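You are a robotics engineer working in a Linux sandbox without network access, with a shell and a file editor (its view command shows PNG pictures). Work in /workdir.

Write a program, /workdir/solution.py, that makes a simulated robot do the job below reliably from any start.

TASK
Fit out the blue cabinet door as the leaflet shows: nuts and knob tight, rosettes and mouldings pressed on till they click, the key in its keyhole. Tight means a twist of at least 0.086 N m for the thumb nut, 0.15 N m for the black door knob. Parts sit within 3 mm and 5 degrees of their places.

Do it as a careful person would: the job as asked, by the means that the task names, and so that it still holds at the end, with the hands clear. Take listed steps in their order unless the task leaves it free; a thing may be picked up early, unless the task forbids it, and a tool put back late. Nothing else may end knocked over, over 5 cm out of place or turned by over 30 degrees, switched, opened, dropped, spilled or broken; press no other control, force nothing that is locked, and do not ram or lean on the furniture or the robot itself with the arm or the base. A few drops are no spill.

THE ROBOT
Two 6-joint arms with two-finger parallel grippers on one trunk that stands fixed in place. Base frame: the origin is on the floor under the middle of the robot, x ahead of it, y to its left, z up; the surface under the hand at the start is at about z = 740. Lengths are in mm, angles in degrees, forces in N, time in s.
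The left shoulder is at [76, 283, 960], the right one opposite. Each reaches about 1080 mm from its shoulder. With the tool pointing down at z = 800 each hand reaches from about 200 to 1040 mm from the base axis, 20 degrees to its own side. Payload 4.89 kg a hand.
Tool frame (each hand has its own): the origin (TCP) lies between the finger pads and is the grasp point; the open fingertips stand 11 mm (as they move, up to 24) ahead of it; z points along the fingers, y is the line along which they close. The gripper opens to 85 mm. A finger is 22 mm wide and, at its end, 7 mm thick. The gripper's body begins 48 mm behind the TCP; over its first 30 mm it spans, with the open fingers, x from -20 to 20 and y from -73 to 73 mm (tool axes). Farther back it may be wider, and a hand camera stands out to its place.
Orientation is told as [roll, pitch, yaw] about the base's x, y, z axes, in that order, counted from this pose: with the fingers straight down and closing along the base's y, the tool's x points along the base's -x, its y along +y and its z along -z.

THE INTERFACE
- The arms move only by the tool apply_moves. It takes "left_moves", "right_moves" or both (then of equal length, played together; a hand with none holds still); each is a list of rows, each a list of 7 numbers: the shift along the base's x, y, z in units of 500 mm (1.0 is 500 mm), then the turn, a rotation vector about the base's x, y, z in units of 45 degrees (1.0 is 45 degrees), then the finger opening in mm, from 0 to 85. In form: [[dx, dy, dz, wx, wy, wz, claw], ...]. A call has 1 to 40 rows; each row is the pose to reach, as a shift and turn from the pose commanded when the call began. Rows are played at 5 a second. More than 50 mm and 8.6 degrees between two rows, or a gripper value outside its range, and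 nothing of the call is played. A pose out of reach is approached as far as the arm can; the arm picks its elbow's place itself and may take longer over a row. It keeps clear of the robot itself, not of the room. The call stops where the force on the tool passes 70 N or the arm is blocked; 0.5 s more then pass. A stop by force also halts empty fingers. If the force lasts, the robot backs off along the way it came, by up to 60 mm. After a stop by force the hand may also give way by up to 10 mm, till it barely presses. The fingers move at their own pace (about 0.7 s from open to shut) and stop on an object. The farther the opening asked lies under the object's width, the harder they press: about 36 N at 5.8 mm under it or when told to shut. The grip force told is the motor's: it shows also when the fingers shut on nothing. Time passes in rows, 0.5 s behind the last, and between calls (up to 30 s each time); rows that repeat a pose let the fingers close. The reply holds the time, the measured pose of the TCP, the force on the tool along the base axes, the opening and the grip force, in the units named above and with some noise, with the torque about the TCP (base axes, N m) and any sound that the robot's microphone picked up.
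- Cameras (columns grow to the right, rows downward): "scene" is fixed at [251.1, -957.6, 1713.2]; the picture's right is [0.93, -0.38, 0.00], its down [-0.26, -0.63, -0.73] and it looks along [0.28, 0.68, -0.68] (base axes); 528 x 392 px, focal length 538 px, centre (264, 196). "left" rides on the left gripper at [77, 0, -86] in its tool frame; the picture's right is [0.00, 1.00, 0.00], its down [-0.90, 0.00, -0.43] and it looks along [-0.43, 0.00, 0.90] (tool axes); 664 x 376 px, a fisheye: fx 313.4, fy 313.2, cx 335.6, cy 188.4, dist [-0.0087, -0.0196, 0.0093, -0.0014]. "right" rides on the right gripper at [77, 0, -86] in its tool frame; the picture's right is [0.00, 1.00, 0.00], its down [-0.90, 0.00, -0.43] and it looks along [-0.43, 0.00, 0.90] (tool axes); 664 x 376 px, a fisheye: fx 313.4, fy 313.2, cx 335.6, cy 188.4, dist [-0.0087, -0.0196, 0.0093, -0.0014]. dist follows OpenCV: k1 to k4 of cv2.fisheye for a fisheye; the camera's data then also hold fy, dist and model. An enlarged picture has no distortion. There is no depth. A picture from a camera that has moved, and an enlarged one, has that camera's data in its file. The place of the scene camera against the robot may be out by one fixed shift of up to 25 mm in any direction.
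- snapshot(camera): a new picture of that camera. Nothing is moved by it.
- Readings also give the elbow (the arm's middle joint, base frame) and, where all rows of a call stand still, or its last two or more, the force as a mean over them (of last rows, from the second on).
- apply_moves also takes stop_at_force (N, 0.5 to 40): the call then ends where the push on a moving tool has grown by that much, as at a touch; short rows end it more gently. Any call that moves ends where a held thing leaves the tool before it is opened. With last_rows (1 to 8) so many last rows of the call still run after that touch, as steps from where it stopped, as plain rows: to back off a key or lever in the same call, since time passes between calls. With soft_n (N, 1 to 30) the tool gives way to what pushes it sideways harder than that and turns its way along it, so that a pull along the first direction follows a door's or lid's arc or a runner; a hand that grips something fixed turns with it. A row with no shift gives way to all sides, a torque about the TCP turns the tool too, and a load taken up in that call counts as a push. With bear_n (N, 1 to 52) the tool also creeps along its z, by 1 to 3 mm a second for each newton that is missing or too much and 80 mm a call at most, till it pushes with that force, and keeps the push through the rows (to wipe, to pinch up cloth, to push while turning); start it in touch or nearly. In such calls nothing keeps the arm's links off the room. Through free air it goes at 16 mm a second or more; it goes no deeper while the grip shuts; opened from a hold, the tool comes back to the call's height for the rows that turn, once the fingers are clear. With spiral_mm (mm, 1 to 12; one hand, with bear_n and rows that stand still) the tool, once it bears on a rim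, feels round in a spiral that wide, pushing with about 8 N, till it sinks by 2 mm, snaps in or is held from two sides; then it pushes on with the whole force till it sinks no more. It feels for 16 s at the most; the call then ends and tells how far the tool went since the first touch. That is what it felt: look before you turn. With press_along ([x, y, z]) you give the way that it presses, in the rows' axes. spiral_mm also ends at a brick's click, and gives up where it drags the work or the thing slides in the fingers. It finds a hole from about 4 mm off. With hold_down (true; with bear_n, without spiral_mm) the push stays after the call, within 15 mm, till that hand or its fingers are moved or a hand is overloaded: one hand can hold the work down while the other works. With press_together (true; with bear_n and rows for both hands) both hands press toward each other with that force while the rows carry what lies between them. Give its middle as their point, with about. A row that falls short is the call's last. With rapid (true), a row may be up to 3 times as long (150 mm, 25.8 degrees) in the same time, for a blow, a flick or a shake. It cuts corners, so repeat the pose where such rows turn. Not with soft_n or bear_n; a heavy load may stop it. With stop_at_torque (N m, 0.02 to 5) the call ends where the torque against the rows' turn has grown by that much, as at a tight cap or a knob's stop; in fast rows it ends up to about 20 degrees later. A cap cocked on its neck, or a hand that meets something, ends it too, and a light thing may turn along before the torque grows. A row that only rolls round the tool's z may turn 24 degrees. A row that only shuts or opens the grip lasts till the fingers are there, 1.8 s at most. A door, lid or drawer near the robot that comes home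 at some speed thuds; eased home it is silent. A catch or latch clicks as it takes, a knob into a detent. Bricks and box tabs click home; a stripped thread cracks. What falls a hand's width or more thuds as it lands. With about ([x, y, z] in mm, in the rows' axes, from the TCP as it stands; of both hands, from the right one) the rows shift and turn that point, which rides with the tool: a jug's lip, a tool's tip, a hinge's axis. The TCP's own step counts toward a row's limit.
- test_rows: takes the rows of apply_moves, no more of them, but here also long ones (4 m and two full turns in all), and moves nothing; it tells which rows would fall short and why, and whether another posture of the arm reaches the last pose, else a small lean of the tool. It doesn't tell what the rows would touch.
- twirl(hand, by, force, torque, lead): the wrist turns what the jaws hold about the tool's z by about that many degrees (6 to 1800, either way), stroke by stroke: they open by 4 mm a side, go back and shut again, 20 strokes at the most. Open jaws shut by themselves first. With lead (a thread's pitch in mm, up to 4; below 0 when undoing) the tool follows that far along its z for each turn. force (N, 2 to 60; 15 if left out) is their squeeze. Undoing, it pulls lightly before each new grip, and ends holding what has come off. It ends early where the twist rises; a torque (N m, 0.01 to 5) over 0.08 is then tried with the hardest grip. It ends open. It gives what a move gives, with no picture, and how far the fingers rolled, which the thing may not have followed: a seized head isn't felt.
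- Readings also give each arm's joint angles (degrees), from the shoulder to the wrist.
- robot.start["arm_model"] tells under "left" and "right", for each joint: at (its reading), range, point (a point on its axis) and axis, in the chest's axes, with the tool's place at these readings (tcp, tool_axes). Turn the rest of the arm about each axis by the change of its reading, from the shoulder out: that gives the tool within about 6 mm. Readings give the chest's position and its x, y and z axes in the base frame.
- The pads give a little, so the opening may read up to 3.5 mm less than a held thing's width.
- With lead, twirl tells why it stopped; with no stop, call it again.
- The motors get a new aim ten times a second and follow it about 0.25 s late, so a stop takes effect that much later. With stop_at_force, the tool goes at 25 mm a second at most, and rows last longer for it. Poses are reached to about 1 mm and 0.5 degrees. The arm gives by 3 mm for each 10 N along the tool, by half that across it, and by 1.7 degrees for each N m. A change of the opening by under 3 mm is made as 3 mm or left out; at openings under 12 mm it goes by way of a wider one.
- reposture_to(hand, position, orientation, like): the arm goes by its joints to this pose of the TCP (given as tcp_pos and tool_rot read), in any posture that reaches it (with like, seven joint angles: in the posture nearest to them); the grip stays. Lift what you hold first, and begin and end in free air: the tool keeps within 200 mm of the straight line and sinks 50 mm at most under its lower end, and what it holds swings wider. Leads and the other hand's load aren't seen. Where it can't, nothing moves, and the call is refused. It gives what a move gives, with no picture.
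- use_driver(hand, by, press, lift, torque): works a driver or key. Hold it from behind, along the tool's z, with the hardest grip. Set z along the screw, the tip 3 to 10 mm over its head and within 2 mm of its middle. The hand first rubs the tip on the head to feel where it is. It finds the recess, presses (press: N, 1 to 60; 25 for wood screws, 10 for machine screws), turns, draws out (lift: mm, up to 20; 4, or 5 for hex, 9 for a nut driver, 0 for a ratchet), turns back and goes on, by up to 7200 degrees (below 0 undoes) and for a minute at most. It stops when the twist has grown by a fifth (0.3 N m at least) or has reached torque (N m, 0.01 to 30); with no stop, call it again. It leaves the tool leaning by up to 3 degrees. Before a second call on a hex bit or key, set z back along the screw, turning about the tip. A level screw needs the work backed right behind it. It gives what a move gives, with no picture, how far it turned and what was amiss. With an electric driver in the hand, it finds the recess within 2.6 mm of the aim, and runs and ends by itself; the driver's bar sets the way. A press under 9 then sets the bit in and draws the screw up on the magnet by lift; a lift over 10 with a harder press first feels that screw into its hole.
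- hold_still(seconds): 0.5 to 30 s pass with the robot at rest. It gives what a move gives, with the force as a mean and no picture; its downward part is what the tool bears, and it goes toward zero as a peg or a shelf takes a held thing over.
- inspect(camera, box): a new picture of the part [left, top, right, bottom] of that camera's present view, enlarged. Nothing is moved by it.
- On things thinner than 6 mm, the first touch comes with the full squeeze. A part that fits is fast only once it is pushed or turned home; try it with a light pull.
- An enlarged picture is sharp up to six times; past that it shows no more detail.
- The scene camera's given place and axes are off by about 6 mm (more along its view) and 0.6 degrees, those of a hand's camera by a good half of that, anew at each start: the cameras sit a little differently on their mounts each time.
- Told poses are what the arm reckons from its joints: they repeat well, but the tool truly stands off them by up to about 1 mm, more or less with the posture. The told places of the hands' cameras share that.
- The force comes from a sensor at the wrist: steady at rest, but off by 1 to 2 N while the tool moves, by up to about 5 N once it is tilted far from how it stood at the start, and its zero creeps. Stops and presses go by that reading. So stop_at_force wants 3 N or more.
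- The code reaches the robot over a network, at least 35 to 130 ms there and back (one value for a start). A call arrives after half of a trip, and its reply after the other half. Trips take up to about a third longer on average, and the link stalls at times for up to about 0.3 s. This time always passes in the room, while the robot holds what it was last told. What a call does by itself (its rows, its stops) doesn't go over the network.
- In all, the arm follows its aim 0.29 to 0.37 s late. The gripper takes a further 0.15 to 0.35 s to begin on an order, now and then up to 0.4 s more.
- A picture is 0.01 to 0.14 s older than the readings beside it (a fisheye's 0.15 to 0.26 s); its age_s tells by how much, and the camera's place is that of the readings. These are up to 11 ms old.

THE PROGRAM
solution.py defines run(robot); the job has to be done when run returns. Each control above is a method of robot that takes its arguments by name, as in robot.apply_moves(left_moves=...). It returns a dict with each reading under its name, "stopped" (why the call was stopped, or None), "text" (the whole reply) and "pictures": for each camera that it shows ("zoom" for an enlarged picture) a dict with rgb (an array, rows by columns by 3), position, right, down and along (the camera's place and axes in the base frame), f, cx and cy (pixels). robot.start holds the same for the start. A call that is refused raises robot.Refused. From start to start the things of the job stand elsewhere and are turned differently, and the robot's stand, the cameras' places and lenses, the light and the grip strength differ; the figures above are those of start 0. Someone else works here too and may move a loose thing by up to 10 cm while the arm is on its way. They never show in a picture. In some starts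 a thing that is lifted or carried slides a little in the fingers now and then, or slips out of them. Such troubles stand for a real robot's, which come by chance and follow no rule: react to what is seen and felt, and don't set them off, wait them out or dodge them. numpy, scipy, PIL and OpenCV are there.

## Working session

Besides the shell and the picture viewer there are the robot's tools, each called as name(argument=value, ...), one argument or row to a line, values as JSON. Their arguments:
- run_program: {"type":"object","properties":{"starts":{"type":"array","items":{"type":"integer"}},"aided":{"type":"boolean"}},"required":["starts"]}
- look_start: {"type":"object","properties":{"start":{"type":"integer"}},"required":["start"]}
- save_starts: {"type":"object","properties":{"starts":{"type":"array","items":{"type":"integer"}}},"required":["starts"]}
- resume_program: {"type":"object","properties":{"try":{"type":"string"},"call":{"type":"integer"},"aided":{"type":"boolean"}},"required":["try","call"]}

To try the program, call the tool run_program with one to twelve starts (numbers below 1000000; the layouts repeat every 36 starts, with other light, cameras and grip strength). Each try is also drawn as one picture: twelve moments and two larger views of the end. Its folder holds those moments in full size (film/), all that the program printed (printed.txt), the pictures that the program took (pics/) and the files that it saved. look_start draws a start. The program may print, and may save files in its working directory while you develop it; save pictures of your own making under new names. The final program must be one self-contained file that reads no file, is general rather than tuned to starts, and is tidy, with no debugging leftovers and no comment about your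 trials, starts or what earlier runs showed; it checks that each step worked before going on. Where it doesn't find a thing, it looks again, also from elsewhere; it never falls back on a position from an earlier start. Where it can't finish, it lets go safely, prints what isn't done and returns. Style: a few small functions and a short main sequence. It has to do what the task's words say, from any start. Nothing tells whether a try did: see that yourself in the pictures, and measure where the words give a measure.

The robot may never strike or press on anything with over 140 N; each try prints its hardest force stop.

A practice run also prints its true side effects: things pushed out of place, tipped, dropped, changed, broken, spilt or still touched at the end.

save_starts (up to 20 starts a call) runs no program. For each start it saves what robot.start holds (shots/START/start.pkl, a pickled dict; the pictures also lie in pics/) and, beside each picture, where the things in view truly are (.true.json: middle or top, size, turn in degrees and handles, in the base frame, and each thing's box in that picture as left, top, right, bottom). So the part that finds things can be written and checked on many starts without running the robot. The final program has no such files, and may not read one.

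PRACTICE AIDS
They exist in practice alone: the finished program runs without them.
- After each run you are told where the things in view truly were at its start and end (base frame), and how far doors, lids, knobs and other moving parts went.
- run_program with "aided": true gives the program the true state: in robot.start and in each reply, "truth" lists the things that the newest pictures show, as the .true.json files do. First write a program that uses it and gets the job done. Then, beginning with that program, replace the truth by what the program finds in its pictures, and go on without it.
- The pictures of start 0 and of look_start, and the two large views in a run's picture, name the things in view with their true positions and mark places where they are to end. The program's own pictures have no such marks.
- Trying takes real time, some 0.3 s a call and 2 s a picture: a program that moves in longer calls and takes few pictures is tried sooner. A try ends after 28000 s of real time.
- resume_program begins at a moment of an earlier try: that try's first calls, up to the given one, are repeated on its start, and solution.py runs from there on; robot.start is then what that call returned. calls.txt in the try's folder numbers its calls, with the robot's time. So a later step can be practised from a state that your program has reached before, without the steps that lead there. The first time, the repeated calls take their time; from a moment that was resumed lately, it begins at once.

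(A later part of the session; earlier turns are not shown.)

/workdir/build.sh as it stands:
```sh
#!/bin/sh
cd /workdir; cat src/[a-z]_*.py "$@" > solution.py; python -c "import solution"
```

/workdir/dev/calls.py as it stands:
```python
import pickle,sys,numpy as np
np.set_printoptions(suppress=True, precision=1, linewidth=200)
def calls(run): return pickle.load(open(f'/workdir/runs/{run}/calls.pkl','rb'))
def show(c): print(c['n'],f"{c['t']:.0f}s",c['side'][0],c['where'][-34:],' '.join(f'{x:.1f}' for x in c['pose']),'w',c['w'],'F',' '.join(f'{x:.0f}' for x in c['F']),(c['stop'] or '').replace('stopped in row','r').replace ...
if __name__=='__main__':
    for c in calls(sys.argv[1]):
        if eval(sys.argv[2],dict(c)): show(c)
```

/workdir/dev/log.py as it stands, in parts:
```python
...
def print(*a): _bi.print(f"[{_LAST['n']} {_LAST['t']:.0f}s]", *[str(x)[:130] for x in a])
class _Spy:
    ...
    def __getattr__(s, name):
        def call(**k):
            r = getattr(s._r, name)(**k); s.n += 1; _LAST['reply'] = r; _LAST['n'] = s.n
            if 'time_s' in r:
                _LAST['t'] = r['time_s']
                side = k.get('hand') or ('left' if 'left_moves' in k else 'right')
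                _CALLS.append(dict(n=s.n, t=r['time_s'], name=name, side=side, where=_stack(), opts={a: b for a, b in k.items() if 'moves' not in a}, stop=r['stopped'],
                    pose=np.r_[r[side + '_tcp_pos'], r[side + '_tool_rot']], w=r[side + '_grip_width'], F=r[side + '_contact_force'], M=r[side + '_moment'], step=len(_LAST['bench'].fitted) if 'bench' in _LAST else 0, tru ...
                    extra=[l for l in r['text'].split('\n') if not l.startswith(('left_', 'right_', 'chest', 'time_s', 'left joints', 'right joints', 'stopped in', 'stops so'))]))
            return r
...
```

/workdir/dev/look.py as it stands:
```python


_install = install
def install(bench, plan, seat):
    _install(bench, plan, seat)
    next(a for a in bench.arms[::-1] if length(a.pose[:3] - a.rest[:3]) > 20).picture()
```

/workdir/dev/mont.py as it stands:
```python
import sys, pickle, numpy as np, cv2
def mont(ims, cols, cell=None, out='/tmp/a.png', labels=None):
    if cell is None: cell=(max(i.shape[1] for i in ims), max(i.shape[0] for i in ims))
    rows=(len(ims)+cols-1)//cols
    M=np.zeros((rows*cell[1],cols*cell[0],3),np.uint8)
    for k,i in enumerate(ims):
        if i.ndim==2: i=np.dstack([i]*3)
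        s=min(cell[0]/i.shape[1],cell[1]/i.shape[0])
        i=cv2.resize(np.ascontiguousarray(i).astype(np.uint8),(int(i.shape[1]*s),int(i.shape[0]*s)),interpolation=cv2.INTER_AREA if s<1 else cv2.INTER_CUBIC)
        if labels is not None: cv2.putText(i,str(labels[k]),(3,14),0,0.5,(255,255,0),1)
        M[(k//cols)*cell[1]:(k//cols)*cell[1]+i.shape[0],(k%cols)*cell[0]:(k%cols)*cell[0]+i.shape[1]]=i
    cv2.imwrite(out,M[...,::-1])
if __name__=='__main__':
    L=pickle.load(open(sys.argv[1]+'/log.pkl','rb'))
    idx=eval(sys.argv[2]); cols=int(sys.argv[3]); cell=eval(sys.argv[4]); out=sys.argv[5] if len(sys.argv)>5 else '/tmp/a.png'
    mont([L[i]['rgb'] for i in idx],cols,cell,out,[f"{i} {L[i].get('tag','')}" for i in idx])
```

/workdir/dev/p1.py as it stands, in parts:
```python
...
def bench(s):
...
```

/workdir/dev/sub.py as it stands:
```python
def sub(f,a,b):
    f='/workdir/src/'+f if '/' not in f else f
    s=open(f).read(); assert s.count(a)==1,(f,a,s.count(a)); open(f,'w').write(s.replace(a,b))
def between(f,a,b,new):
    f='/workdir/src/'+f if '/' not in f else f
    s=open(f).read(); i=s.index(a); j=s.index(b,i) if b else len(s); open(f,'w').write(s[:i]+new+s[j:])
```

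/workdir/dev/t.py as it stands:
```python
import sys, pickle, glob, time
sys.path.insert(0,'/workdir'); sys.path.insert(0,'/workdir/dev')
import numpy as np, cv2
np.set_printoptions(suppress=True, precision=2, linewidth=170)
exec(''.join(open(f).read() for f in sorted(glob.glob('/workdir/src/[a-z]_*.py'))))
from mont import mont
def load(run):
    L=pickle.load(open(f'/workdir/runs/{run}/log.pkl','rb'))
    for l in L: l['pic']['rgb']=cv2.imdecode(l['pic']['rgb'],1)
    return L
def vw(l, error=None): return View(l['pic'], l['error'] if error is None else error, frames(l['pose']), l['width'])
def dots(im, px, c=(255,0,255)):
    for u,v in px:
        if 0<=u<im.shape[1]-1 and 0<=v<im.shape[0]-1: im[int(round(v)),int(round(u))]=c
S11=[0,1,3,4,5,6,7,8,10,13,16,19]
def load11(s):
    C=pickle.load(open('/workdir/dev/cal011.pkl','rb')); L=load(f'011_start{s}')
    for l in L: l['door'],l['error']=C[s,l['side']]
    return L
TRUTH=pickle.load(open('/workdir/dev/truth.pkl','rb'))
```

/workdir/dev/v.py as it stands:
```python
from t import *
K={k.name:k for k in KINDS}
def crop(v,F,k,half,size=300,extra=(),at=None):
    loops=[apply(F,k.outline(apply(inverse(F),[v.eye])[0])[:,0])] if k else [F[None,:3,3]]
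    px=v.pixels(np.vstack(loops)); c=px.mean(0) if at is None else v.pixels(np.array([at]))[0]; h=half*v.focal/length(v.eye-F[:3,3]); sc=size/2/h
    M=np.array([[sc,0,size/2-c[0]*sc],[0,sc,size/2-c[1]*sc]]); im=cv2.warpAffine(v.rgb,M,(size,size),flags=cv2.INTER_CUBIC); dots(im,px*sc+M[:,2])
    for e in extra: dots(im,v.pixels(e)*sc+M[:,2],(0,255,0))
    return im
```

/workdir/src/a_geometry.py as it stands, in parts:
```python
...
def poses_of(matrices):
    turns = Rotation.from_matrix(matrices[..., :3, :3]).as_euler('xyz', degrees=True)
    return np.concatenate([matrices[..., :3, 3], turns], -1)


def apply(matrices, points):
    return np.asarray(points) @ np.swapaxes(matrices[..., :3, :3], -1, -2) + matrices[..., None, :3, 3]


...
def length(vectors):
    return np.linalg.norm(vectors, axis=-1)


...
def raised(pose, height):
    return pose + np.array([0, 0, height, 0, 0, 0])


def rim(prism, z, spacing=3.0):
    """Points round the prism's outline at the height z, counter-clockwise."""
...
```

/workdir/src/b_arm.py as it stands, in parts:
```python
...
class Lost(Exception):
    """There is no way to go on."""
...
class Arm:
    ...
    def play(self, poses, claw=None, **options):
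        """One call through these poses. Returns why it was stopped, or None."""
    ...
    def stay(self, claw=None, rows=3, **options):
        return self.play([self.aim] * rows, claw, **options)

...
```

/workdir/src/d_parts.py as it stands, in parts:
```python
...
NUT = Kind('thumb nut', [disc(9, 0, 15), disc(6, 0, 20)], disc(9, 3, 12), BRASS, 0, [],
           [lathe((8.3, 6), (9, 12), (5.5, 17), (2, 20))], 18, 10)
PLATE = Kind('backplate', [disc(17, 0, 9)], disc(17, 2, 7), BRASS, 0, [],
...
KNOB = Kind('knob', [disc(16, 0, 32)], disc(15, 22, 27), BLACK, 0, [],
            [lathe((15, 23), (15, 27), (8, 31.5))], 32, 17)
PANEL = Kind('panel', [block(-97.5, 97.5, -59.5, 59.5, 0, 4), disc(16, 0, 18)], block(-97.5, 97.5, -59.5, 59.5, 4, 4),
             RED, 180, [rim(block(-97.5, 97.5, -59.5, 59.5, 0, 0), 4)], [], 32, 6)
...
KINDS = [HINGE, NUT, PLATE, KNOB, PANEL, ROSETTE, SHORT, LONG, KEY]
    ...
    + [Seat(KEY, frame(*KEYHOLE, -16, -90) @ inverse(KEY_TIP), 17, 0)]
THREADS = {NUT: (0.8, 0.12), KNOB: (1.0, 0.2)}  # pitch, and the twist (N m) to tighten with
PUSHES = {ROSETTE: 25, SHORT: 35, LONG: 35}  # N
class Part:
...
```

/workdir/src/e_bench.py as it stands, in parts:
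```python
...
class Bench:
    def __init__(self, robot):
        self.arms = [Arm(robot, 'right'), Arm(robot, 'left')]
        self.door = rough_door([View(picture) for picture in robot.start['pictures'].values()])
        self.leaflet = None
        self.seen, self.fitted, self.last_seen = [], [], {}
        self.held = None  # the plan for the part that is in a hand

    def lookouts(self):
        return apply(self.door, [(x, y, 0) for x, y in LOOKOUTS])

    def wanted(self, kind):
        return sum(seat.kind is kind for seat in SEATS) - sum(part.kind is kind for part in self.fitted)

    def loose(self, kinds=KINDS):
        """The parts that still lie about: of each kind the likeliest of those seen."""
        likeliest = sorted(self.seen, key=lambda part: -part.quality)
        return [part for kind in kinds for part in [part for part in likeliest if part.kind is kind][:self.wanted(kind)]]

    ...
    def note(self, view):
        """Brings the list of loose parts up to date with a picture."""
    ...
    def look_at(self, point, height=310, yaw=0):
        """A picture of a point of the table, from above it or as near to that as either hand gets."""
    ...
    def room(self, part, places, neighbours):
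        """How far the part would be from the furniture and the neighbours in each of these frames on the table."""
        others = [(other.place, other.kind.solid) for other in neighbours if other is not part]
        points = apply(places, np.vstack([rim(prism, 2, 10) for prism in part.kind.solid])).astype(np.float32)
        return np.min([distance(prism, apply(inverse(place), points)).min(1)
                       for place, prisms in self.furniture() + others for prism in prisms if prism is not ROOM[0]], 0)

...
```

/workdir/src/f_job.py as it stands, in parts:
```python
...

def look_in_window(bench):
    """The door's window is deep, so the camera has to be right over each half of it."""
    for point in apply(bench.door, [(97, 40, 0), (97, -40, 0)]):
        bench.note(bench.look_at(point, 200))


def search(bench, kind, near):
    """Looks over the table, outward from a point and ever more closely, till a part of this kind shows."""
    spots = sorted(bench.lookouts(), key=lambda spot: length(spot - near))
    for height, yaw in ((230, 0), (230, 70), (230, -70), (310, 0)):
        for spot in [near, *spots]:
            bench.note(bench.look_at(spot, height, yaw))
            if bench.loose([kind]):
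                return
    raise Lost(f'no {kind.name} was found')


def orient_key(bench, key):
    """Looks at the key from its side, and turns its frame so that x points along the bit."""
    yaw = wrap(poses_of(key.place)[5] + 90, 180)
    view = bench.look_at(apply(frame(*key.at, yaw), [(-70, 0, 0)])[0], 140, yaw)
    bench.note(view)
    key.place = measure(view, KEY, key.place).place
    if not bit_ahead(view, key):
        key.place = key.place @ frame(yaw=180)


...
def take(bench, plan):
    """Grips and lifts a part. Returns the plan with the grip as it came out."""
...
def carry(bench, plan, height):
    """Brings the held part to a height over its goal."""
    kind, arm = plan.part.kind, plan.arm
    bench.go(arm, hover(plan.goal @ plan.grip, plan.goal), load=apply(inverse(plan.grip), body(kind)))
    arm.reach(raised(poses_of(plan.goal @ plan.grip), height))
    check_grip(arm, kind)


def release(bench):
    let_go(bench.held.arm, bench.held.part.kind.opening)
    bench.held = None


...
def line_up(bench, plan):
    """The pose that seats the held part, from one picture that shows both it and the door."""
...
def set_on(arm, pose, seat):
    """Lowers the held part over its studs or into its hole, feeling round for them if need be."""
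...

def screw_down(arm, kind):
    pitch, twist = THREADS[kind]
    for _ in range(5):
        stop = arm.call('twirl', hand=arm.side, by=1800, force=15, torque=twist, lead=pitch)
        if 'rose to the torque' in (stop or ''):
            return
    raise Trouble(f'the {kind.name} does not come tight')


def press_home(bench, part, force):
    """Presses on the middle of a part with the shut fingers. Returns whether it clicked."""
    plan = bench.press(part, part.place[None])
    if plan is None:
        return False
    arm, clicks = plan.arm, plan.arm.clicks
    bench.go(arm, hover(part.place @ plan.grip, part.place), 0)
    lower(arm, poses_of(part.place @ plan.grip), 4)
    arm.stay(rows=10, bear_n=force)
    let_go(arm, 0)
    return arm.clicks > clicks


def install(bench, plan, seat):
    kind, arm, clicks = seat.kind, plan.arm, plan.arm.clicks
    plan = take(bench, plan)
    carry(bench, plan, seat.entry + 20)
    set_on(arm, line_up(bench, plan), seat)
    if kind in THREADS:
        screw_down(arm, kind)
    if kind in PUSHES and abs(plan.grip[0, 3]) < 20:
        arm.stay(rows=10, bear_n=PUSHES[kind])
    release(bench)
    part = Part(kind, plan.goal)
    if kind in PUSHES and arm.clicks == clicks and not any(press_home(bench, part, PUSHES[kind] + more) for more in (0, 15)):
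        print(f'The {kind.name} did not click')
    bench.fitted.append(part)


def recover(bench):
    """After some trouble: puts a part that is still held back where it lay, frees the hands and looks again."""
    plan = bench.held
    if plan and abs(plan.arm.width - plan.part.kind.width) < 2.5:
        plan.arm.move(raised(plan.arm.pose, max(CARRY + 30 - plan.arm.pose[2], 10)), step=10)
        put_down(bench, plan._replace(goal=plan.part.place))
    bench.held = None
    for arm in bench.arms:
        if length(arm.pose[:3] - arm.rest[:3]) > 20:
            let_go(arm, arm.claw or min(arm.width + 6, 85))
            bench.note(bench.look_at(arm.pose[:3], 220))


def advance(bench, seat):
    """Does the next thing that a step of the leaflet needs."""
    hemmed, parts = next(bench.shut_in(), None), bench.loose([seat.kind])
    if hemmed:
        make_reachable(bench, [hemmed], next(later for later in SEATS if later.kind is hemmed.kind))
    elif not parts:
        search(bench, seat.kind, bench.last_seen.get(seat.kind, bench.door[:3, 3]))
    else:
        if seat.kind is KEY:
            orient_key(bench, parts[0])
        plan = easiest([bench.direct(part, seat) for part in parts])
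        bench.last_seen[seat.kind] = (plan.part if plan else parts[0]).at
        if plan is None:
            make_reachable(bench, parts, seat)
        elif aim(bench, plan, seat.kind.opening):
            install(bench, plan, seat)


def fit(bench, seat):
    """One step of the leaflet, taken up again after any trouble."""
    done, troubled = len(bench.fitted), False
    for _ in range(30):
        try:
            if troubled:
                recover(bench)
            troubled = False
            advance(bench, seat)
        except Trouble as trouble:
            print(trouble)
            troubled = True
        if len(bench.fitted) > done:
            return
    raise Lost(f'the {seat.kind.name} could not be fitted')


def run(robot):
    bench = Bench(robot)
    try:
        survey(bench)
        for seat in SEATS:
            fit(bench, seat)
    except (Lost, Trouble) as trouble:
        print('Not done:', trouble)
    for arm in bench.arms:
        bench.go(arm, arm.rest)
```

```bash
cd /workdir; python - <<'E'
import sys; sys.path.insert(0,'dev')
from calls import *
for r in ('018_start0','018_start4','018_start3','018_start7'):
    print(r)
    for c in calls(r):
        if c['name']=='twirl': print(c['n'],c['step'],c['side'][0],f"{c['t']:.0f}",c['pose'],c['w'],c['F'],c['M'],c['stop'],c['extra'])
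E
```

```text
018_start0
161 2 l 294 [ 716.1   67.1  811.8    0.3    0.7 -169.9] 26.4 [0.3, -0.2, -0.3] [0.02, 0.04, 0.01] None ['fingers rolled: 1070.0', 'strokes: 7']
162 2 l 355 [ 715.6   67.4  809.1    1.1    0.4 -170.4] 26.4 [-0.1, -0.4, 0.1] [0.05, -0.03, 0.01] None ['fingers rolled: 900.0', 'strokes: 6']
163 2 l 388 [715.7  67.4 809.2  -0.5  -0.8 -13.6] 26.4 [-0.7, -0.9, -0.2] [0.13, -0.11, 0.01] the twist at the wrist rose to the torque asked for ['fingers rolled: 202.0', 'strokes: 4', 'stopped: the twist at the wrist rose to the torque asked for']
185 3 l 476 [ 715.7   23.1  813.6    0.9   -0.7 -170. ] 27.3 [-1.0, -0.7, 0.3] [0.09, -0.16, 0.01] None ['fingers rolled: 1070.0', 'strokes: 7']
186 3 l 506 [715.9  23.1 820.4  -0.5   0.8   9.7] 0.0 [-0.5, 0.4, 0.2] [-0.06, -0.06, 0.01] the grip shut on nothing ['fingers rolled: 180.0', 'strokes: 2', 'stopped: the grip shut on nothing']
187 3 l 508 [715.9  23.  820.4  -0.5   0.8   9.7] 0.0 [-0.6, 0.5, 0.2] [-0.08, -0.08, 0.0] the jaws are shut, and hold nothing ['fingers rolled: 0.0', 'strokes: 0', 'stopped: the jaws are shut, and hold nothing']
188 3 l 510 [715.9  23.  820.4  -0.5   0.8   9.7] 0.0 [-0.7, 0.5, 0.3] [-0.07, -0.09, 0.0] the jaws are shut, and hold nothing ['fingers rolled: 0.0', 'strokes: 0', 'stopped: the jaws are shut, and hold nothing']
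189 3 l 512 [715.9  23.  820.4  -0.5   0.8   9.7] 0.0 [-0.7, 0.6, 0.1] [-0.1, -0.09, 0.0] the jaws are shut, and hold nothing ['fingers rolled: 0.0', 'strokes: 0', 'stopped: the jaws are shut, and hold nothing']
018_start4
159 2 l 303 [ 766.6   66.4  811.5   -0.6    0.3 -170.3] 26.5 [0.5, 0.4, -0.5] [-0.05, 0.07, 0.02] None ['fingers rolled: 1070.0', 'strokes: 7']
160 2 l 364 [ 767.    66.9  809.8    0.1    0.8 -170.8] 27.2 [0.9, 0.0, -0.3] [0.01, 0.1, 0.03] None ['fingers rolled: 900.0', 'strokes: 6']
161 2 l 397 [766.7  66.7 809.7   0.8  -0.5 -18.7] 26.5 [0.3, 0.4, -0.3] [-0.04, 0.04, 0.02] the twist at the wrist rose to the torque asked for ['fingers rolled: 204.0', 'strokes: 4', 'stopped: the twist at the wrist rose to the torque asked for']
183 3 l 487 [ 766.8   23.1  812.9    0.9    0.2 -170.5] 26.5 [0.8, 0.0, 0.2] [-0.01, 0.09, 0.02] None ['fingers rolled: 1070.0', 'strokes: 7']
184 3 l 558 [765.8  22.9 819.7   0.3  -1.  -93.1] 0.0 [0.9, -0.1, 0.4] [-0.02, 0.12, 0.02] the grip shut on nothing ['fingers rolled: 847.0', 'strokes: 6', 'stopped: the grip shut on nothing']
185 3 l 560 [765.8  22.9 819.7   0.3  -1.  -93.1] 0.0 [0.8, 0.1, 0.2] [-0.02, 0.12, 0.01] the jaws are shut, and hold nothing ['fingers rolled: 0.0', 'strokes: 0', 'stopped: the jaws are shut, and hold nothing']
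186 3 l 563 [765.8  22.9 819.7   0.3  -1.  -93.1] 0.0 [1.0, 0.4, 0.4] [-0.05, 0.14, 0.01] the jaws are shut, and hold nothing ['fingers rolled: 0.0', 'strokes: 0', 'stopped: the jaws are shut, and hold nothing']
187 3 l 565 [765.8  23.  819.7   0.3  -1.  -93.1] 0.0 [1.3, 0.0, -0.1] [0.0, 0.17, 0.01] the jaws are shut, and hold nothing ['fingers rolled: 0.0', 'strokes: 0', 'stopped: the jaws are shut, and hold nothing']
018_start3
216 2 l 409 [ 867.6   66.7  812.7   -0.2    0.  -170.5] 26.3 [0.0, -0.5, -0.7] [0.06, 0.03, 0.01] None ['fingers rolled: 1070.0', 'strokes: 7']
217 2 l 471 [ 867.    67.2  810.8    0.6    0.1 -170.5] 26.3 [-0.1, -0.5, -1.1] [0.04, 0.02, 0.02] None ['fingers rolled: 900.0', 'strokes: 6']
218 2 l 505 [867.4  66.9 810.5  -0.3   0.  -17. ] 26.3 [-0.2, 0.7, -1.0] [-0.11, 0.0, 0.01] the twist at the wrist rose to the torque asked for ['fingers rolled: 181.0', 'strokes: 4', 'stopped: the twist at the wrist rose to the torque asked for']
240 3 l 595 [ 867.3   23.3  812.4    0.    -0.8 -170.4] 26.3 [-0.4, 0.2, -1.0] [-0.04, -0.03, 0.02] None ['fingers rolled: 1070.0', 'strokes: 7']
241 3 l 656 [ 867.6   23.   811.    -0.5   -1.2 -170.7] 26.3 [0.1, -0.2, -0.2] [0.01, 0.06, 0.05] None ['fingers rolled: 900.0', 'strokes: 6']
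242 3 l 689 [867.9  23.  811.2  -0.4   1.2 -17.2] 26.3 [0.0, -0.5, -1.1] [0.07, 0.03, 0.02] the twist at the wrist rose to the torque asked for ['fingers rolled: 203.0', 'strokes: 4', 'stopped: the twist at the wrist rose to the torque asked for']
282 4 r 812 [ 866.6 -103.9  811.4    0.1    0.  -140.8] 26.3 [0.4, -0.4, -0.1] [0.08, 0.05, -0.02] None ['fingers rolled: 1040.0', 'strokes: 7']
283 4 r 873 [ 867.2 -103.4  809.5    0.1   -0.5 -140.7] 26.3 [0.2, -0.6, 0.5] [0.09, 0.01, -0.04] None ['fingers rolled: 900.0', 'strokes: 6']
284 4 r 907 [ 867.5 -103.1  808.3   -0.4    0.4   46.1] 26.3 [0.1, -0.3, 0.7] [0.05, 0.02, -0.03] the twist at the wrist rose to the torque asked for ['fingers rolled: 228.0', 'strokes: 4', 'stopped: the twist at the wrist rose to the torque asked for']
325 5 r 1033 [ 867.4 -147.4  811.2   -0.2    0.5 -140.7] 26.3 [0.8, 0.0, 0.5] [0.01, 0.11, -0.03] None ['fingers rolled: 1040.0', 'strokes: 7']
326 5 r 1094 [ 866.9 -147.5  809.8    0.4    0.6 -140.9] 26.3 [0.1, -0.4, -0.1] [0.07, 0.01, -0.03] None ['fingers rolled: 900.0', 'strokes: 6']
327 5 r 1128 [ 867.  -147.5  809.6   -0.1   -0.7   47. ] 26.3 [-0.3, -0.3, 0.5] [0.03, -0.02, -0.03] the twist at the wrist rose to the torque asked for ['fingers rolled: 228.0', 'strokes: 4', 'stopped: the twist at the wrist rose to the torque asked for']
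371 7 l 1259 [ 673.9  -39.9  825.     0.8    0.2 -179.8] 47.5 [0.6, -0.3, -0.3] [0.03, 0.11, 0.03] None ['fingers rolled: 1080.0', 'strokes: 7']
372 7 l 1326 [675.  -40.6 823.2   0.6   0.  179.5] 47.5 [-0.3, -0.2, -0.8] [0.03, 0.01, 0.04] None ['fingers rolled: 900.0', 'strokes: 6']
373 7 l 1362 [673.9 -39.4 823.   -1.1  -0.4 -15.9] 47.5 [0.2, -0.6, -0.8] [0.08, 0.06, 0.05] the twist at the wrist rose to the torque asked for ['fingers rolled: 181.0', 'strokes: 4', 'stopped: the twist at the wrist rose to the torque asked for']
018_start7
220 2 r 408 [ 716.5   67.6  811.6    0.6   -0.6 -119.9] 26.3 [0.6, 0.0, -0.7] [0.01, 0.1, -0.01] None ['fingers rolled: 1020.0', 'strokes: 7']
221 2 r 469 [ 716.4   67.   810.1    0.1   -1.  -119.8] 26.3 [0.4, 0.2, -0.4] [-0.05, 0.06, -0.01] None ['fingers rolled: 900.0', 'strokes: 6']
222 2 r 503 [717.   67.8 809.9  -0.2   0.7  52.7] 26.3 [0.5, 0.4, -0.3] [-0.08, 0.09, 0.02] the twist at the wrist rose to the torque asked for ['fingers rolled: 229.0', 'strokes: 4', 'stopped: the twist at the wrist rose to the torque asked for']
244 3 r 595 [ 716.8   24.1  811.6    0.6   -0.5 -130.4] 26.3 [0.2, 0.1, 0.1] [-0.02, 0.03, -0.01] None ['fingers rolled: 1030.0', 'strokes: 7']
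245 3 r 656 [ 717.    23.2  809.6   -0.1   -1.  -130.8] 27.8 [0.4, -0.2, -0.3] [0.04, 0.06, -0.01] None ['fingers rolled: 900.0', 'strokes: 6']
246 3 r 690 [717.5  24.2 808.9  -0.4   1.3  42.2] 26.3 [0.1, 0.1, 0.4] [-0.01, 0.02, 0.01] the twist at the wrist rose to the torque asked for ['fingers rolled: 229.0', 'strokes: 4', 'stopped: the twist at the wrist rose to the torque asked for']
269 4 l 786 [ 716.4 -102.8  812.8    0.8   -0.2  179.6] 26.3 [-0.4, 0.1, 1.4] [0.0, -0.04, 0.0] None ['fingers rolled: 1080.0', 'strokes: 7']
270 4 l 847 [ 717.1 -103.   811.     0.     0.2  179.3] 27.8 [0.3, 0.2, 0.9] [-0.02, 0.04, 0.0] None ['fingers rolled: 900.0', 'strokes: 6']
271 4 l 880 [ 717.1 -103.1  810.3   -0.2   -0.1  -17.1] 26.3 [0.0, 0.9, 1.2] [-0.13, 0.02, 0.0] the twist at the wrist rose to the torque asked for ['fingers rolled: 182.0', 'strokes: 4', 'stopped: the twist at the wrist rose to the torque asked for']
293 5 l 972 [ 717.  -147.1  810.8    0.1    0.   179.4] 26.3 [-0.2, 0.6, 1.6] [-0.08, -0.03, 0.0] None ['fingers rolled: 1080.0', 'strokes: 7']
294 5 l 1033 [ 716.7 -146.6  810.     0.9    0.6  179.5] 27.8 [-0.4, 0.8, 1.3] [-0.11, -0.04, 0.0] None ['fingers rolled: 900.0', 'strokes: 6']
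295 5 l 1067 [ 716.2 -146.6  810.1   -0.4   -0.4  -15.6] 26.3 [0.3, 0.1, 1.3] [0.0, 0.05, 0.01] the twist at the wrist rose to the torque asked for ['fingers rolled: 182.0', 'strokes: 4', 'stopped: the twist at the wrist rose to the torque asked for']
340 7 l 1196 [ 524.2  -40.   826.8   -0.1   -0.1 -179.9] 47.4 [-0.2, 0.1, 1.7] [-0.02, -0.01, 0.01] None ['fingers rolled: 1080.0', 'strokes: 7']
341 7 l 1262 [524.2 -40.1 825.9  -0.4   0.5 179.9] 47.4 [0.1, 0.3, 1.6] [-0.05, 0.02, 0.01] None ['fingers rolled: 900.0', 'strokes: 6']
342 7 l 1297 [523.9 -40.2 826.4   0.7   0.  -16.5] 47.4 [0.2, 0.2, 2.2] [-0.03, 0.03, 0.0] the twist at the wrist rose to the torque asked for ['fingers rolled: 182.0', 'strokes: 4', 'stopped: the twist at the wrist rose to the torque asked for']
```

View /workdir/runs/018_start7/film.png

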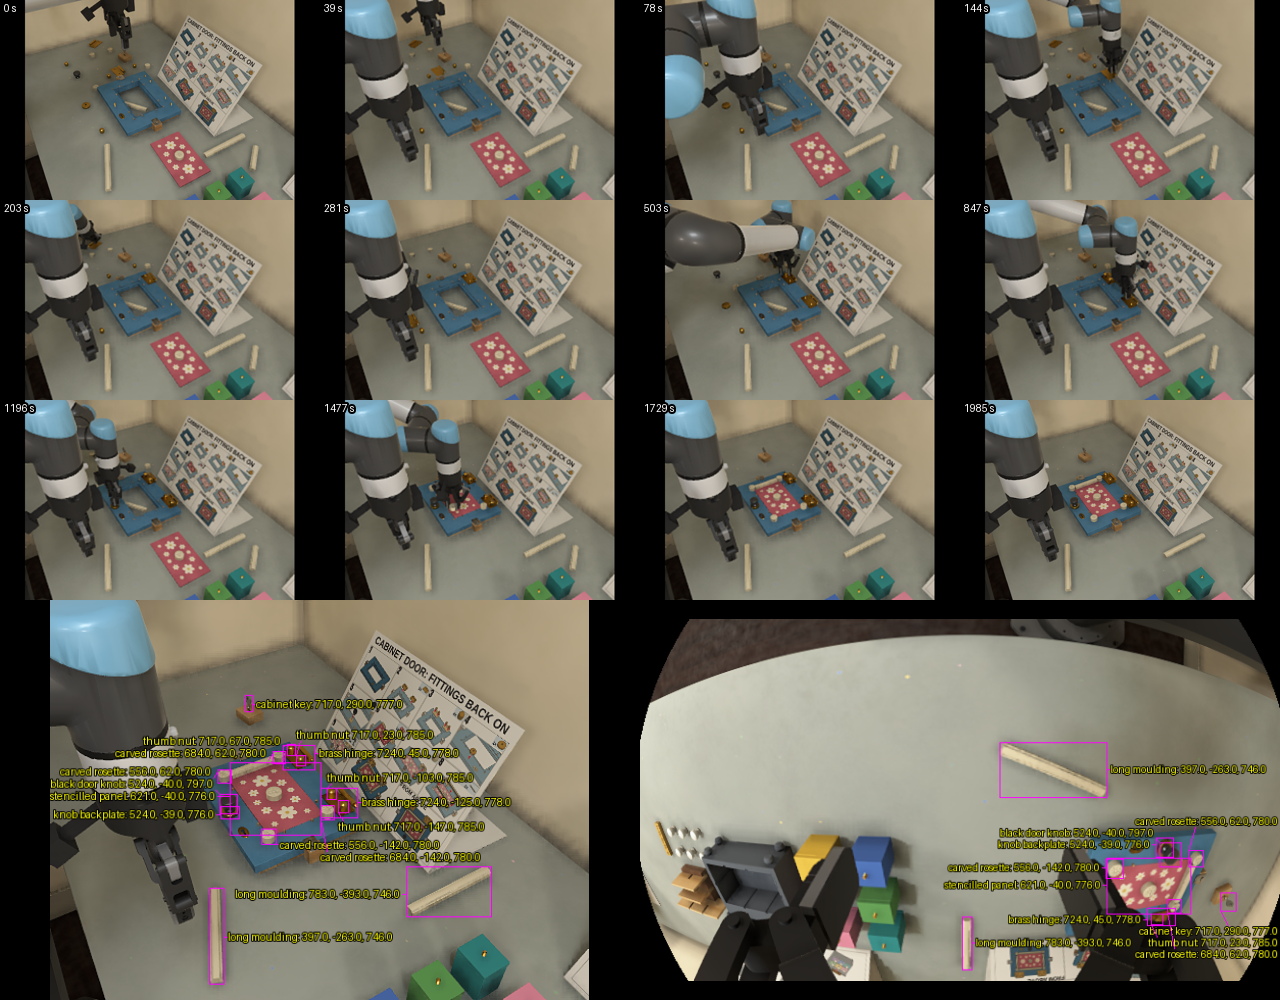

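```bash
cd /workdir/dev; python - <<'E'
from t import *
L=load('018_start7')
for l in L:
    s=[(k,poses_of(p)[[0,1,5]].round().tolist(),round(q,2)) for k,p,q in (l['seen'] or []) if 'short' in k or 'long' in k]
    if l['step'] and s!=globals().get('last'): print(l['n'],l['step'],l['tag'][-40:],l['pose'].round(),s)
    last=s
E
```

```text
492 13 fit/advance/make_reachable/drag/look_at [ 839. -468.  940.    0.    0.    0.] [('long moulding', [397.0, -263.0, 69.0], np.float64(1.02)), ('long moulding', [783.0, -392.0, -0.0], np.float64(1.02)), ('long moulding', [626.0, -86.0, 126.0], np.float64(0.62))]
497 13 fit/advance/make_reachable/aim [ 849. -481.  867.    0.   20.   98.] [('long moulding', [397.0, -263.0, 69.0], np.float64(1.02)), ('long moulding', [783.0, -392.0, -0.0], np.float64(1.02)), ('short moulding', [853.0, -477.0, 38.0], np.float64(0.81)), ('long moulding', [626.0, -86.0, 126.0], np.float64(0.62))]
511 13 fit/advance/make_reachable/drag/look_at [ 846. -469.  940.   -0.    0.    0.] [('long moulding', [397.0, -263.0, 69.0], np.float64(1.02)), ('long moulding', [783.0, -392.0, -0.0], np.float64(1.02)), ('long moulding', [626.0, -86.0, 126.0], np.float64(0.62))]
516 13 fit/advance/make_reachable/aim [ 854. -482.  867.   -0.   20.   99.] [('long moulding', [397.0, -263.0, 69.0], np.float64(1.02)), ('long moulding', [783.0, -392.0, -0.0], np.float64(1.02)), ('short moulding', [856.0, -476.0, 38.0], np.float64(0.8)), ('long moulding', [626.0, -86.0, 126.0], np.float64(0.62))]
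528 13 fit/advance/make_reachable/drag/look_at [ 844. -463.  940.    0.    0.   -0.] [('long moulding', [397.0, -263.0, 69.0], np.float64(1.02)), ('long moulding', [783.0, -392.0, -0.0], np.float64(1.02)), ('long moulding', [626.0, -86.0, 126.0], np.float64(0.62))]
531 13 fit/advance/make_reachable/aim [ 888. -446.  856.    0.   15. -142.] [('long moulding', [397.0, -263.0, 69.0], np.float64(1.02)), ('long moulding', [783.0, -392.0, -0.0], np.float64(1.02)), ('short moulding', [859.0, -469.0, 38.0], np.float64(1.01)), ('long moulding', [626.0, -86.0, 126.0], np.float64(0.62))]
549 13 fit/advance/aim [420. -40. 853.   0.   0.  -0.] [('long moulding', [397.0, -263.0, 69.0], np.float64(1.02)), ('long moulding', [783.0, -392.0, -0.0], np.float64(1.02)), ('long moulding', [626.0, -86.0, 126.0], np.float64(0.62)), ('short moulding', [420.0, -40.0, 180.0], np.float64(1.01))]
559 13 fit/advance/install/install/line_up [620.  63. 826.  -0.   0.  -0.] [('long moulding', [397.0, -263.0, 69.0], np.float64(1.02)), ('long moulding', [783.0, -392.0, -0.0], np.float64(1.02)), ('long moulding', [626.0, -86.0, 126.0], np.float64(0.62))]
764 14 fit/advance/search/look_at [ 821.  370. 1050.   -0.    0.    0.] [('long moulding', [783.0, -392.0, -0.0], np.float64(1.03)), ('long moulding', [397.0, -263.0, 69.0], np.float64(1.02)), ('long moulding', [626.0, -86.0, 126.0], np.float64(0.62))]
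```

```bash
cd /workdir/dev; cat mp.py; python - <<'E'
from t import *
L=load('018_start7')
ims=[l['pic']['rgb'] for l in L if 'look_in_window' in l['tag']]
ims+=[l['pic']['rgb'] for l in L if l['tag'].endswith('survey/look_at')][:2]
mont(ims,4,(380,380))
for l in L[:32]:
    s=[(k,poses_of(p)[[0,1,5]].round().tolist(),round(float(q),2)) for k,p,q in (l['seen'] or []) if 'short' in k or 'long' in k]
    if s: print(l['n'],l['tag'][-30:],s)
E
```

```text
from v import *
import types
def replay(run,upto=None,verbose=False):
    L=load(run); s=int(run.split('start')[1])%36
    R=types.SimpleNamespace(start=pickle.load(open(f'/workdir/shots/{s}/start.pkl','rb')))
    B=Bench(R); B.door=L[24]['door']; B.leaflet=L[25]['leaflet']
    for a in B.arms: a.door=B.door
    for l in L[12:]:
        if not l['tag'].startswith('survey'): break
        B.note(vw(l))
    return B,L
if __name__=='__main__':
  for run in sys.argv[1:]:
    t=time.time(); B,L=replay(run); s=int(run.split('start')[1])%36
    print(run,len(B.loose()),'lowq',[(p.kind.name[:5],round(float(p.quality),2)) for p in B.loose() if p.quality<0.62],'extra',[(p.kind.name[:5],round(float(p.quality),2)) for p in B.seen if p not in B.loose()],'MISS',[t_['name'] for t_ in TRUTH[s] if not any(length(p.at[:2]-t_['centre'][:2])<6 for p in B.loose())],[k.name for k in KINDS if len(B.loose([k]))<B.wanted(k)],round(time.time()-t),flush=True)
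80 survey/look_in_window/look_at [('long moulding', [397.0, -263.0, 69.0], 1.02), ('long moulding', [783.0, -392.0, -0.0], 1.02), ('long moulding', [626.0, -86.0, 126.0], 0.62), ('short moulding', [832.0, -484.0, 38.0], 0.67)]
84 survey/look_in_window/look_at [('long moulding', [397.0, -263.0, 69.0], 1.02), ('long moulding', [783.0, -392.0, -0.0], 1.02), ('long moulding', [626.0, -86.0, 126.0], 0.62), ('short moulding', [832.0, -484.0, 38.0], 0.67)]
88 fit/advance/aim [('long moulding', [397.0, -263.0, 69.0], 1.02), ('long moulding', [783.0, -392.0, -0.0], 1.02), ('long moulding', [626.0, -86.0, 126.0], 0.62), ('short moulding', [832.0, -484.0, 38.0], 0.67)]
98 dvance/install/install/line_up [('long moulding', [397.0, -263.0, 69.0], 1.02), ('long moulding', [783.0, -392.0, -0.0], 1.02), ('long moulding', [626.0, -86.0, 126.0], 0.62), ('short moulding', [832.0, -484.0, 38.0], 0.67)]
106 fit/advance/install [('long moulding', [397.0, -263.0, 69.0], 1.02), ('long moulding', [783.0, -392.0, -0.0], 1.02), ('long moulding', [626.0, -86.0, 126.0], 0.62), ('short moulding', [832.0, -484.0, 38.0], 0.67)]
109 fit/advance/make_reachable/aim [('long moulding', [397.0, -263.0, 69.0], 1.02), ('long moulding', [783.0, -392.0, -0.0], 1.02), ('long moulding', [626.0, -86.0, 126.0], 0.62), ('short moulding', [832.0, -484.0, 38.0], 0.67)]
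123 ce/make_reachable/drag/look_at [('long moulding', [397.0, -263.0, 69.0], 1.02), ('long moulding', [783.0, -392.0, -0.0], 1.02), ('long moulding', [626.0, -86.0, 126.0], 0.62), ('short moulding', [832.0, -484.0, 38.0], 0.67)]
128 fit/advance/make_reachable/aim [('long moulding', [397.0, -263.0, 69.0], 1.02), ('long moulding', [783.0, -392.0, -0.0], 1.02), ('long moulding', [626.0, -86.0, 126.0], 0.62), ('short moulding', [832.0, -484.0, 38.0], 0.67)]
```

View /tmp/a.png

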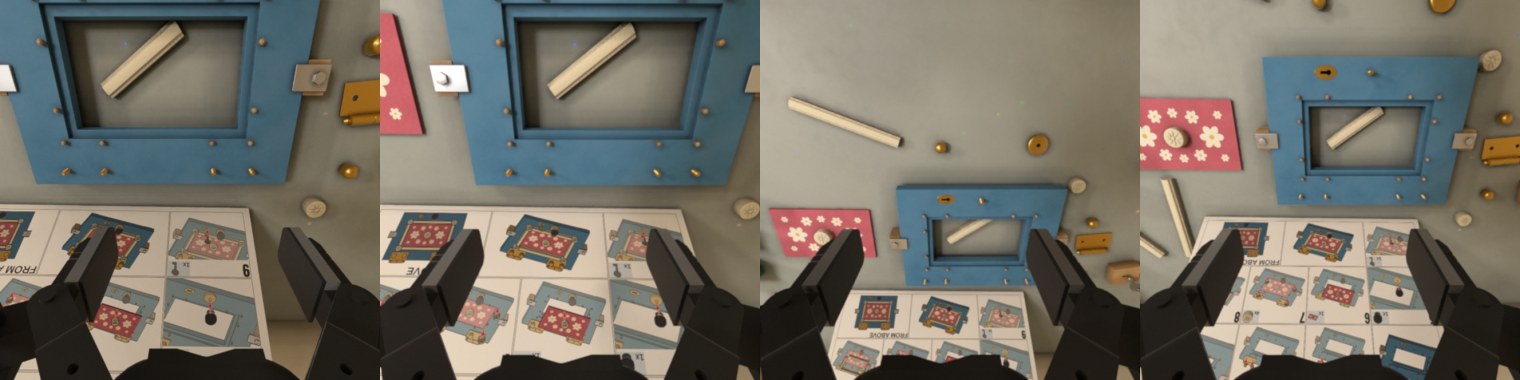

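```bash
cd /workdir; cat dev/sub.py; python - <<'E'
import sys; sys.path.insert(0,'dev')
from sub import *
sub('d_parts',"""(2, 20))], 18, 10)""","""(2, 20))], 18, 5.4)""")
sub('d_parts',"""(8, 31.5))], 32, 17)""","""(8, 31.5))], 32, 13)""")
sub('d_parts',"""THREADS = {NUT: (0.8, 0.12), KNOB: (1.0, 0.2)}  # pitch, and the twist (N m) to tighten with""","""THREADS = {NUT: 0.12, KNOB: 0.2}  # the twist to tighten with, N m""")
sub('e_bench',"""[rim(prism, 2, 10) for prism in part.kind.solid]""","""[rim(prism, z, 10) for prism in part.kind.solid for z in (2, 8)]""")
between('f_job','def look_in_window','def orient_key','''def look_in_window(bench):
    """The door's window is deep, so the camera has to be right over it."""
    for side in (1, -1):
        bench.note(bench.look_at(apply(bench.door, [(0, 47 * side, 0)])[0], 200, 90 * side))


def search(bench, kind, near):
    """Looks over the table, outward from a point and from several sides, till one more part of this kind shows."""
    spots, known = sorted(bench.lookouts(), key=lambda spot: length(spot - near)), len(bench.loose([kind]))
    look_in_window(bench)
    for (height, yaw), spot in itertools.product(((230, 0), (230, 70), (230, -70), (310, 0)), [near, *spots]):
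        if len(bench.loose([kind])) > known:
            return
        bench.note(bench.look_at(spot, height, yaw))
    raise Lost(f'no {kind.name} was found')


''')
between('f_job','def screw_down','def press_home','''def screw_down(arm, kind, pose):
    """Twirls a part till it is tight. The fingers keep their height, clear of the hinge, as it runs down in them."""
    turned = 0
    for _ in range(8):
        stop = arm.call('twirl', hand=arm.side, by=1800, force=15, torque=THREADS[kind], lead=0.1) or ''
        turned += arm.reply['fingers rolled']
        if 'rose to the torque' in stop and turned > 1800:
            return True
        if stop:  # a twist that comes early is a finger that touches below; else the fingers have slipped off above
            pose = raised(pose, 0.8 if 'twist' in stop else -0.8)
        pose[5] = arm.pose[5]
        arm.stay(kind.width + 8)
        arm.play([raised(pose, 4), raised(pose, 4), raised(pose, 2), pose])
    return False


''')
between('f_job','def install','def recover','''def install(bench, plan, seat):
    kind, arm, clicks = seat.kind, plan.arm, plan.arm.clicks
    plan = take(bench, plan)
    carry(bench, plan, seat.entry + 20)
    pose = line_up(bench, plan)
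    set_on(arm, pose, seat)
    if kind in THREADS and not screw_down(arm, kind, raised(pose, seat.rest)):
        bench.faults.append(f'a {kind.name} did not come tight')
    if kind in PUSHES and abs(plan.grip[0, 3]) < 20:
        arm.stay(rows=10, bear_n=PUSHES[kind])
    release(bench)
    part = Part(kind, plan.goal)
    if kind in PUSHES and arm.clicks == clicks and not any(press_home(bench, part, PUSHES[kind] + more) for more in (0, 15)):
        bench.faults.append(f'a {kind.name} did not click')
    bench.fitted.append(part)


''')
sub('f_job',"""    elif not parts:
        search(bench, seat.kind, bench.last_seen.get(seat.kind, bench.door[:3, 3]))
""","""    elif not parts or missing and seat.kind is PANEL:  # the panel would cover a part that lies in the window
        search(bench, missing[0], bench.last_seen.get(missing[0], bench.door[:3, 3]))
""")
sub('f_job',"""    if hemmed:
        make""","""    missing = [kind for kind in KINDS if len(bench.loose([kind])) < bench.wanted(kind)]
    if hemmed:
        make""")
sub('f_job',"""        print('Not done:', trouble)
""","""        bench.faults.append(str(trouble))
    for fault in bench.faults:
        print('Not done:', fault)
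""")
sub('e_bench',"self.seen, self.fitted, self.last_seen = [], [], {}","self.seen, self.fitted, self.faults, self.last_seen = [], [], [], {}")
E
sed -i 's/for _ in range(30):/for _ in range(16):/' src/f_job.py
cat dev/fast.py; cat dev/drop.py; ./build.sh dev/look.py dev/log.py
```

```text
def sub(f,a,b):
    f='/workdir/src/'+f if '/' not in f else f
    s=open(f).read(); assert s.count(a)==1,(f,a,s.count(a)); open(f,'w').write(s.replace(a,b))
def between(f,a,b,new):
    f='/workdir/src/'+f if '/' not in f else f
    s=open(f).read(); i=s.index(a); j=s.index(b,i) if b else len(s); open(f,'w').write(s[:i]+new+s[j:])


def screw_down(arm, kind):
    pass
_search = search
def search(bench, kind, near):
    for height, yaw in ((300, 0), (220, 60)):
        bench.note(bench.look_at(near, height, yaw))
        if bench.loose([kind]): return
    raise Lost(f'no {kind.name}')
_fit = fit
_recover, _count = recover, [0]
def recover(bench, kind):
    _recover(bench, kind); _count[0] += 1
    if _count[0] >= 3: raise Lost('3 troubles')
def fit(bench, seat):
    _count[0] = 0
    try:
        _fit(bench, seat)
    except (Lost, Trouble) as lost:
        print('LOST', lost); bench.fitted.append(Part(seat.kind, bench.door @ seat.place))
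_clear = clear_the_door
def clear_the_door(bench):
    _count[0] = 0
    try:
        _clear(bench)
    except (Lost, Trouble) as lost:
        print('LOST clear', lost)


def clear_the_door(bench): pass
def make_reachable(bench, parts, seat): raise Lost('skip')
def install(bench, plan, seat):
    rng = np.random.default_rng(int(abs(plan.part.at[0] * 1000)))
    arm = plan.arm
    grip = take(bench, plan)
    target = bench.route(arm, hover(plan.goal @ grip, plan.goal), arm.width, apply(inverse(grip), body(seat.kind)))[0]
    way = line(arm.aim, target)[:30]
    k = rng.integers(0, max(len(way) - 2, 1))
    here, ahead = frames(arm.aim), frames(way)
    turns = Rotation.from_matrix(ahead[:, :3, :3] @ here[:3, :3].T).as_rotvec(degrees=True)
    rows = np.c_[(ahead[:, :3, 3] - here[:3, 3]) / 500, turns / 45, np.where(np.arange(len(way)) >= k, seat.kind.width + 12, 0)]
    arm.call('apply_moves', **{arm.side + '_moves': rows.tolist()})
    arm.claw = seat.kind.width + 12
    at = way[min(k + 1, len(way) - 1), :3]
    bench.fitted.append(Part(seat.kind, frame(2000)))
    bench.look_at(at, 230)
    bench.look_at(at, 200, 70)Traceback (most recent call last):
  File "<stdin>", line 3, in <module>
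  File "/workdir/dev/sub.py", line 3, in sub
    s=open(f).read(); assert s.count(a)==1,(f,a,s.count(a)); open(f,'w').write(s.replace(a,b))
      ~~~~^^^
FileNotFoundError: [Errno 2] No such file or directory: '/workdir/src/d_parts'
```

```bash
cd /workdir; cat > dev/sub.py <<'E'
def _f(f): return f if '/' in f else '/workdir/src/'+f+('' if f.endswith('.py') else '.py')
def sub(f,a,b):
    f=_f(f); s=open(f).read(); assert s.count(a)==1,(f,a,s.count(a)); open(f,'w').write(s.replace(a,b))
def between(f,a,b,new):
    f=_f(f); s=open(f).read(); i=s.index(a); j=s.index(b,i) if b else len(s); open(f,'w').write(s[:i]+new+s[j:])
E
python - <<'E'
import sys; sys.path.insert(0,'dev')
from sub import *
sub('d_parts',"""(2, 20))], 18, 10)""","""(2, 20))], 18, 5.4)""")
sub('d_parts',"""(8, 31.5))], 32, 17)""","""(8, 31.5))], 32, 13)""")
sub('d_parts',"""THREADS = {NUT: (0.8, 0.12), KNOB: (1.0, 0.2)}  # pitch, and the twist (N m) to tighten with""","""THREADS = {NUT: 0.12, KNOB: 0.2}  # the twist to tighten with, N m""")
sub('e_bench',"""[rim(prism, 2, 10) for prism in part.kind.solid]""","""[rim(prism, z, 10) for prism in part.kind.solid for z in (2, 8)]""")
between('f_job','def look_in_window','def orient_key','''def look_in_window(bench):
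    """The door's window is deep, so the camera has to be right over it."""
    for side in (1, -1):
        bench.note(bench.look_at(apply(bench.door, [(0, 47 * side, 0)])[0], 200, 90 * side))


def search(bench, kind, near):
    """Looks over the table, outward from a point and from several sides, till one more part of this kind shows."""
    spots, known = sorted(bench.lookouts(), key=lambda spot: length(spot - near)), len(bench.loose([kind]))
    look_in_window(bench)
    for (height, yaw), spot in itertools.product(((230, 0), (230, 70), (230, -70), (310, 0)), [near, *spots]):
        if len(bench.loose([kind])) > known:
            return
        bench.note(bench.look_at(spot, height, yaw))
    raise Lost(f'no {kind.name} was found')


''')
between('f_job','def screw_down','def press_home','''def screw_down(arm, kind, pose):
    """Twirls a part till it is tight. The fingers keep their height, clear of the hinge, as it runs down in them."""
    turned = 0
    for _ in range(8):
        stop = arm.call('twirl', hand=arm.side, by=1800, force=15, torque=THREADS[kind], lead=0.1) or ''
        turned += float(arm.reply['text'].split('fingers rolled:')[1].split()[0])
        if 'rose to the torque' in stop and turned > 1800:
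            return True
        if stop:  # a twist that comes early is a finger that touches below; else the fingers have slipped off above
            pose = raised(pose, 0.8 if 'twist' in stop else -0.8)
        pose[5] = arm.pose[5]
        arm.stay(kind.width + 8)
        arm.play([raised(pose, 4), raised(pose, 4), raised(pose, 2), pose])
    return False


''')
between('f_job','def install','def recover','''def install(bench, plan, seat):
    kind, arm, clicks = seat.kind, plan.arm, plan.arm.clicks
    plan = take(bench, plan)
    carry(bench, plan, seat.entry + 20)
    pose = line_up(bench, plan)
    set_on(arm, pose, seat)
    if kind in THREADS and not screw_down(arm, kind, raised(pose, seat.rest)):
        bench.faults.append(f'a {kind.name} did not come tight')
    if kind in PUSHES and abs(plan.grip[0, 3]) < 20:
        arm.stay(rows=10, bear_n=PUSHES[kind])
    release(bench)
    part = Part(kind, plan.goal)
    if kind in PUSHES and arm.clicks == clicks and not any(press_home(bench, part, PUSHES[kind] + more) for more in (0, 15)):
        bench.faults.append(f'a {kind.name} did not click')
    bench.fitted.append(part)


''')
sub('f_job',"""    elif not parts:
        search(bench, seat.kind, bench.last_seen.get(seat.kind, bench.door[:3, 3]))
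""","""    elif not parts or missing and seat.kind is PANEL:  # the panel would cover a part that lies in the window
        search(bench, missing[0], bench.last_seen.get(missing[0], bench.door[:3, 3]))
""")
sub('f_job',"""    if hemmed:
        make""","""    missing = [kind for kind in KINDS if len(bench.loose([kind])) < bench.wanted(kind)]
    if hemmed:
        make""")
sub('f_job',"""        print('Not done:', trouble)
""","""        bench.faults.append(str(trouble))
    for fault in bench.faults:
        print('Not done:', fault)
""")
sub('e_bench',"self.seen, self.fitted, self.last_seen = [], [], {}","self.seen, self.fitted, self.faults, self.last_seen = [], [], [], {}")
sub('/workdir/dev/log.py',"pics=list(r.get('pictures',{})),","keys=name=='twirl' and list(r),")
E
sed -i 's/for _ in range(16):/for _ in range(24):/' src/f_job.py
cat > dev/fast.py <<'E'


def screw_down(arm, kind, pose):
    return True
E
cat > dev/brief.py <<'E'


_search = search
def search(bench, kind, near):
    known = len(bench.loose([kind]))
    for height, yaw in ((230, 0), (230, 70), (230, -70)):
        bench.note(bench.look_at(near, height, yaw))
        if len(bench.loose([kind])) > known: return
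    raise Lost(f'no {kind.name}')
E
./build.sh dev/look.py dev/log.py
```

```text
(no output)
```

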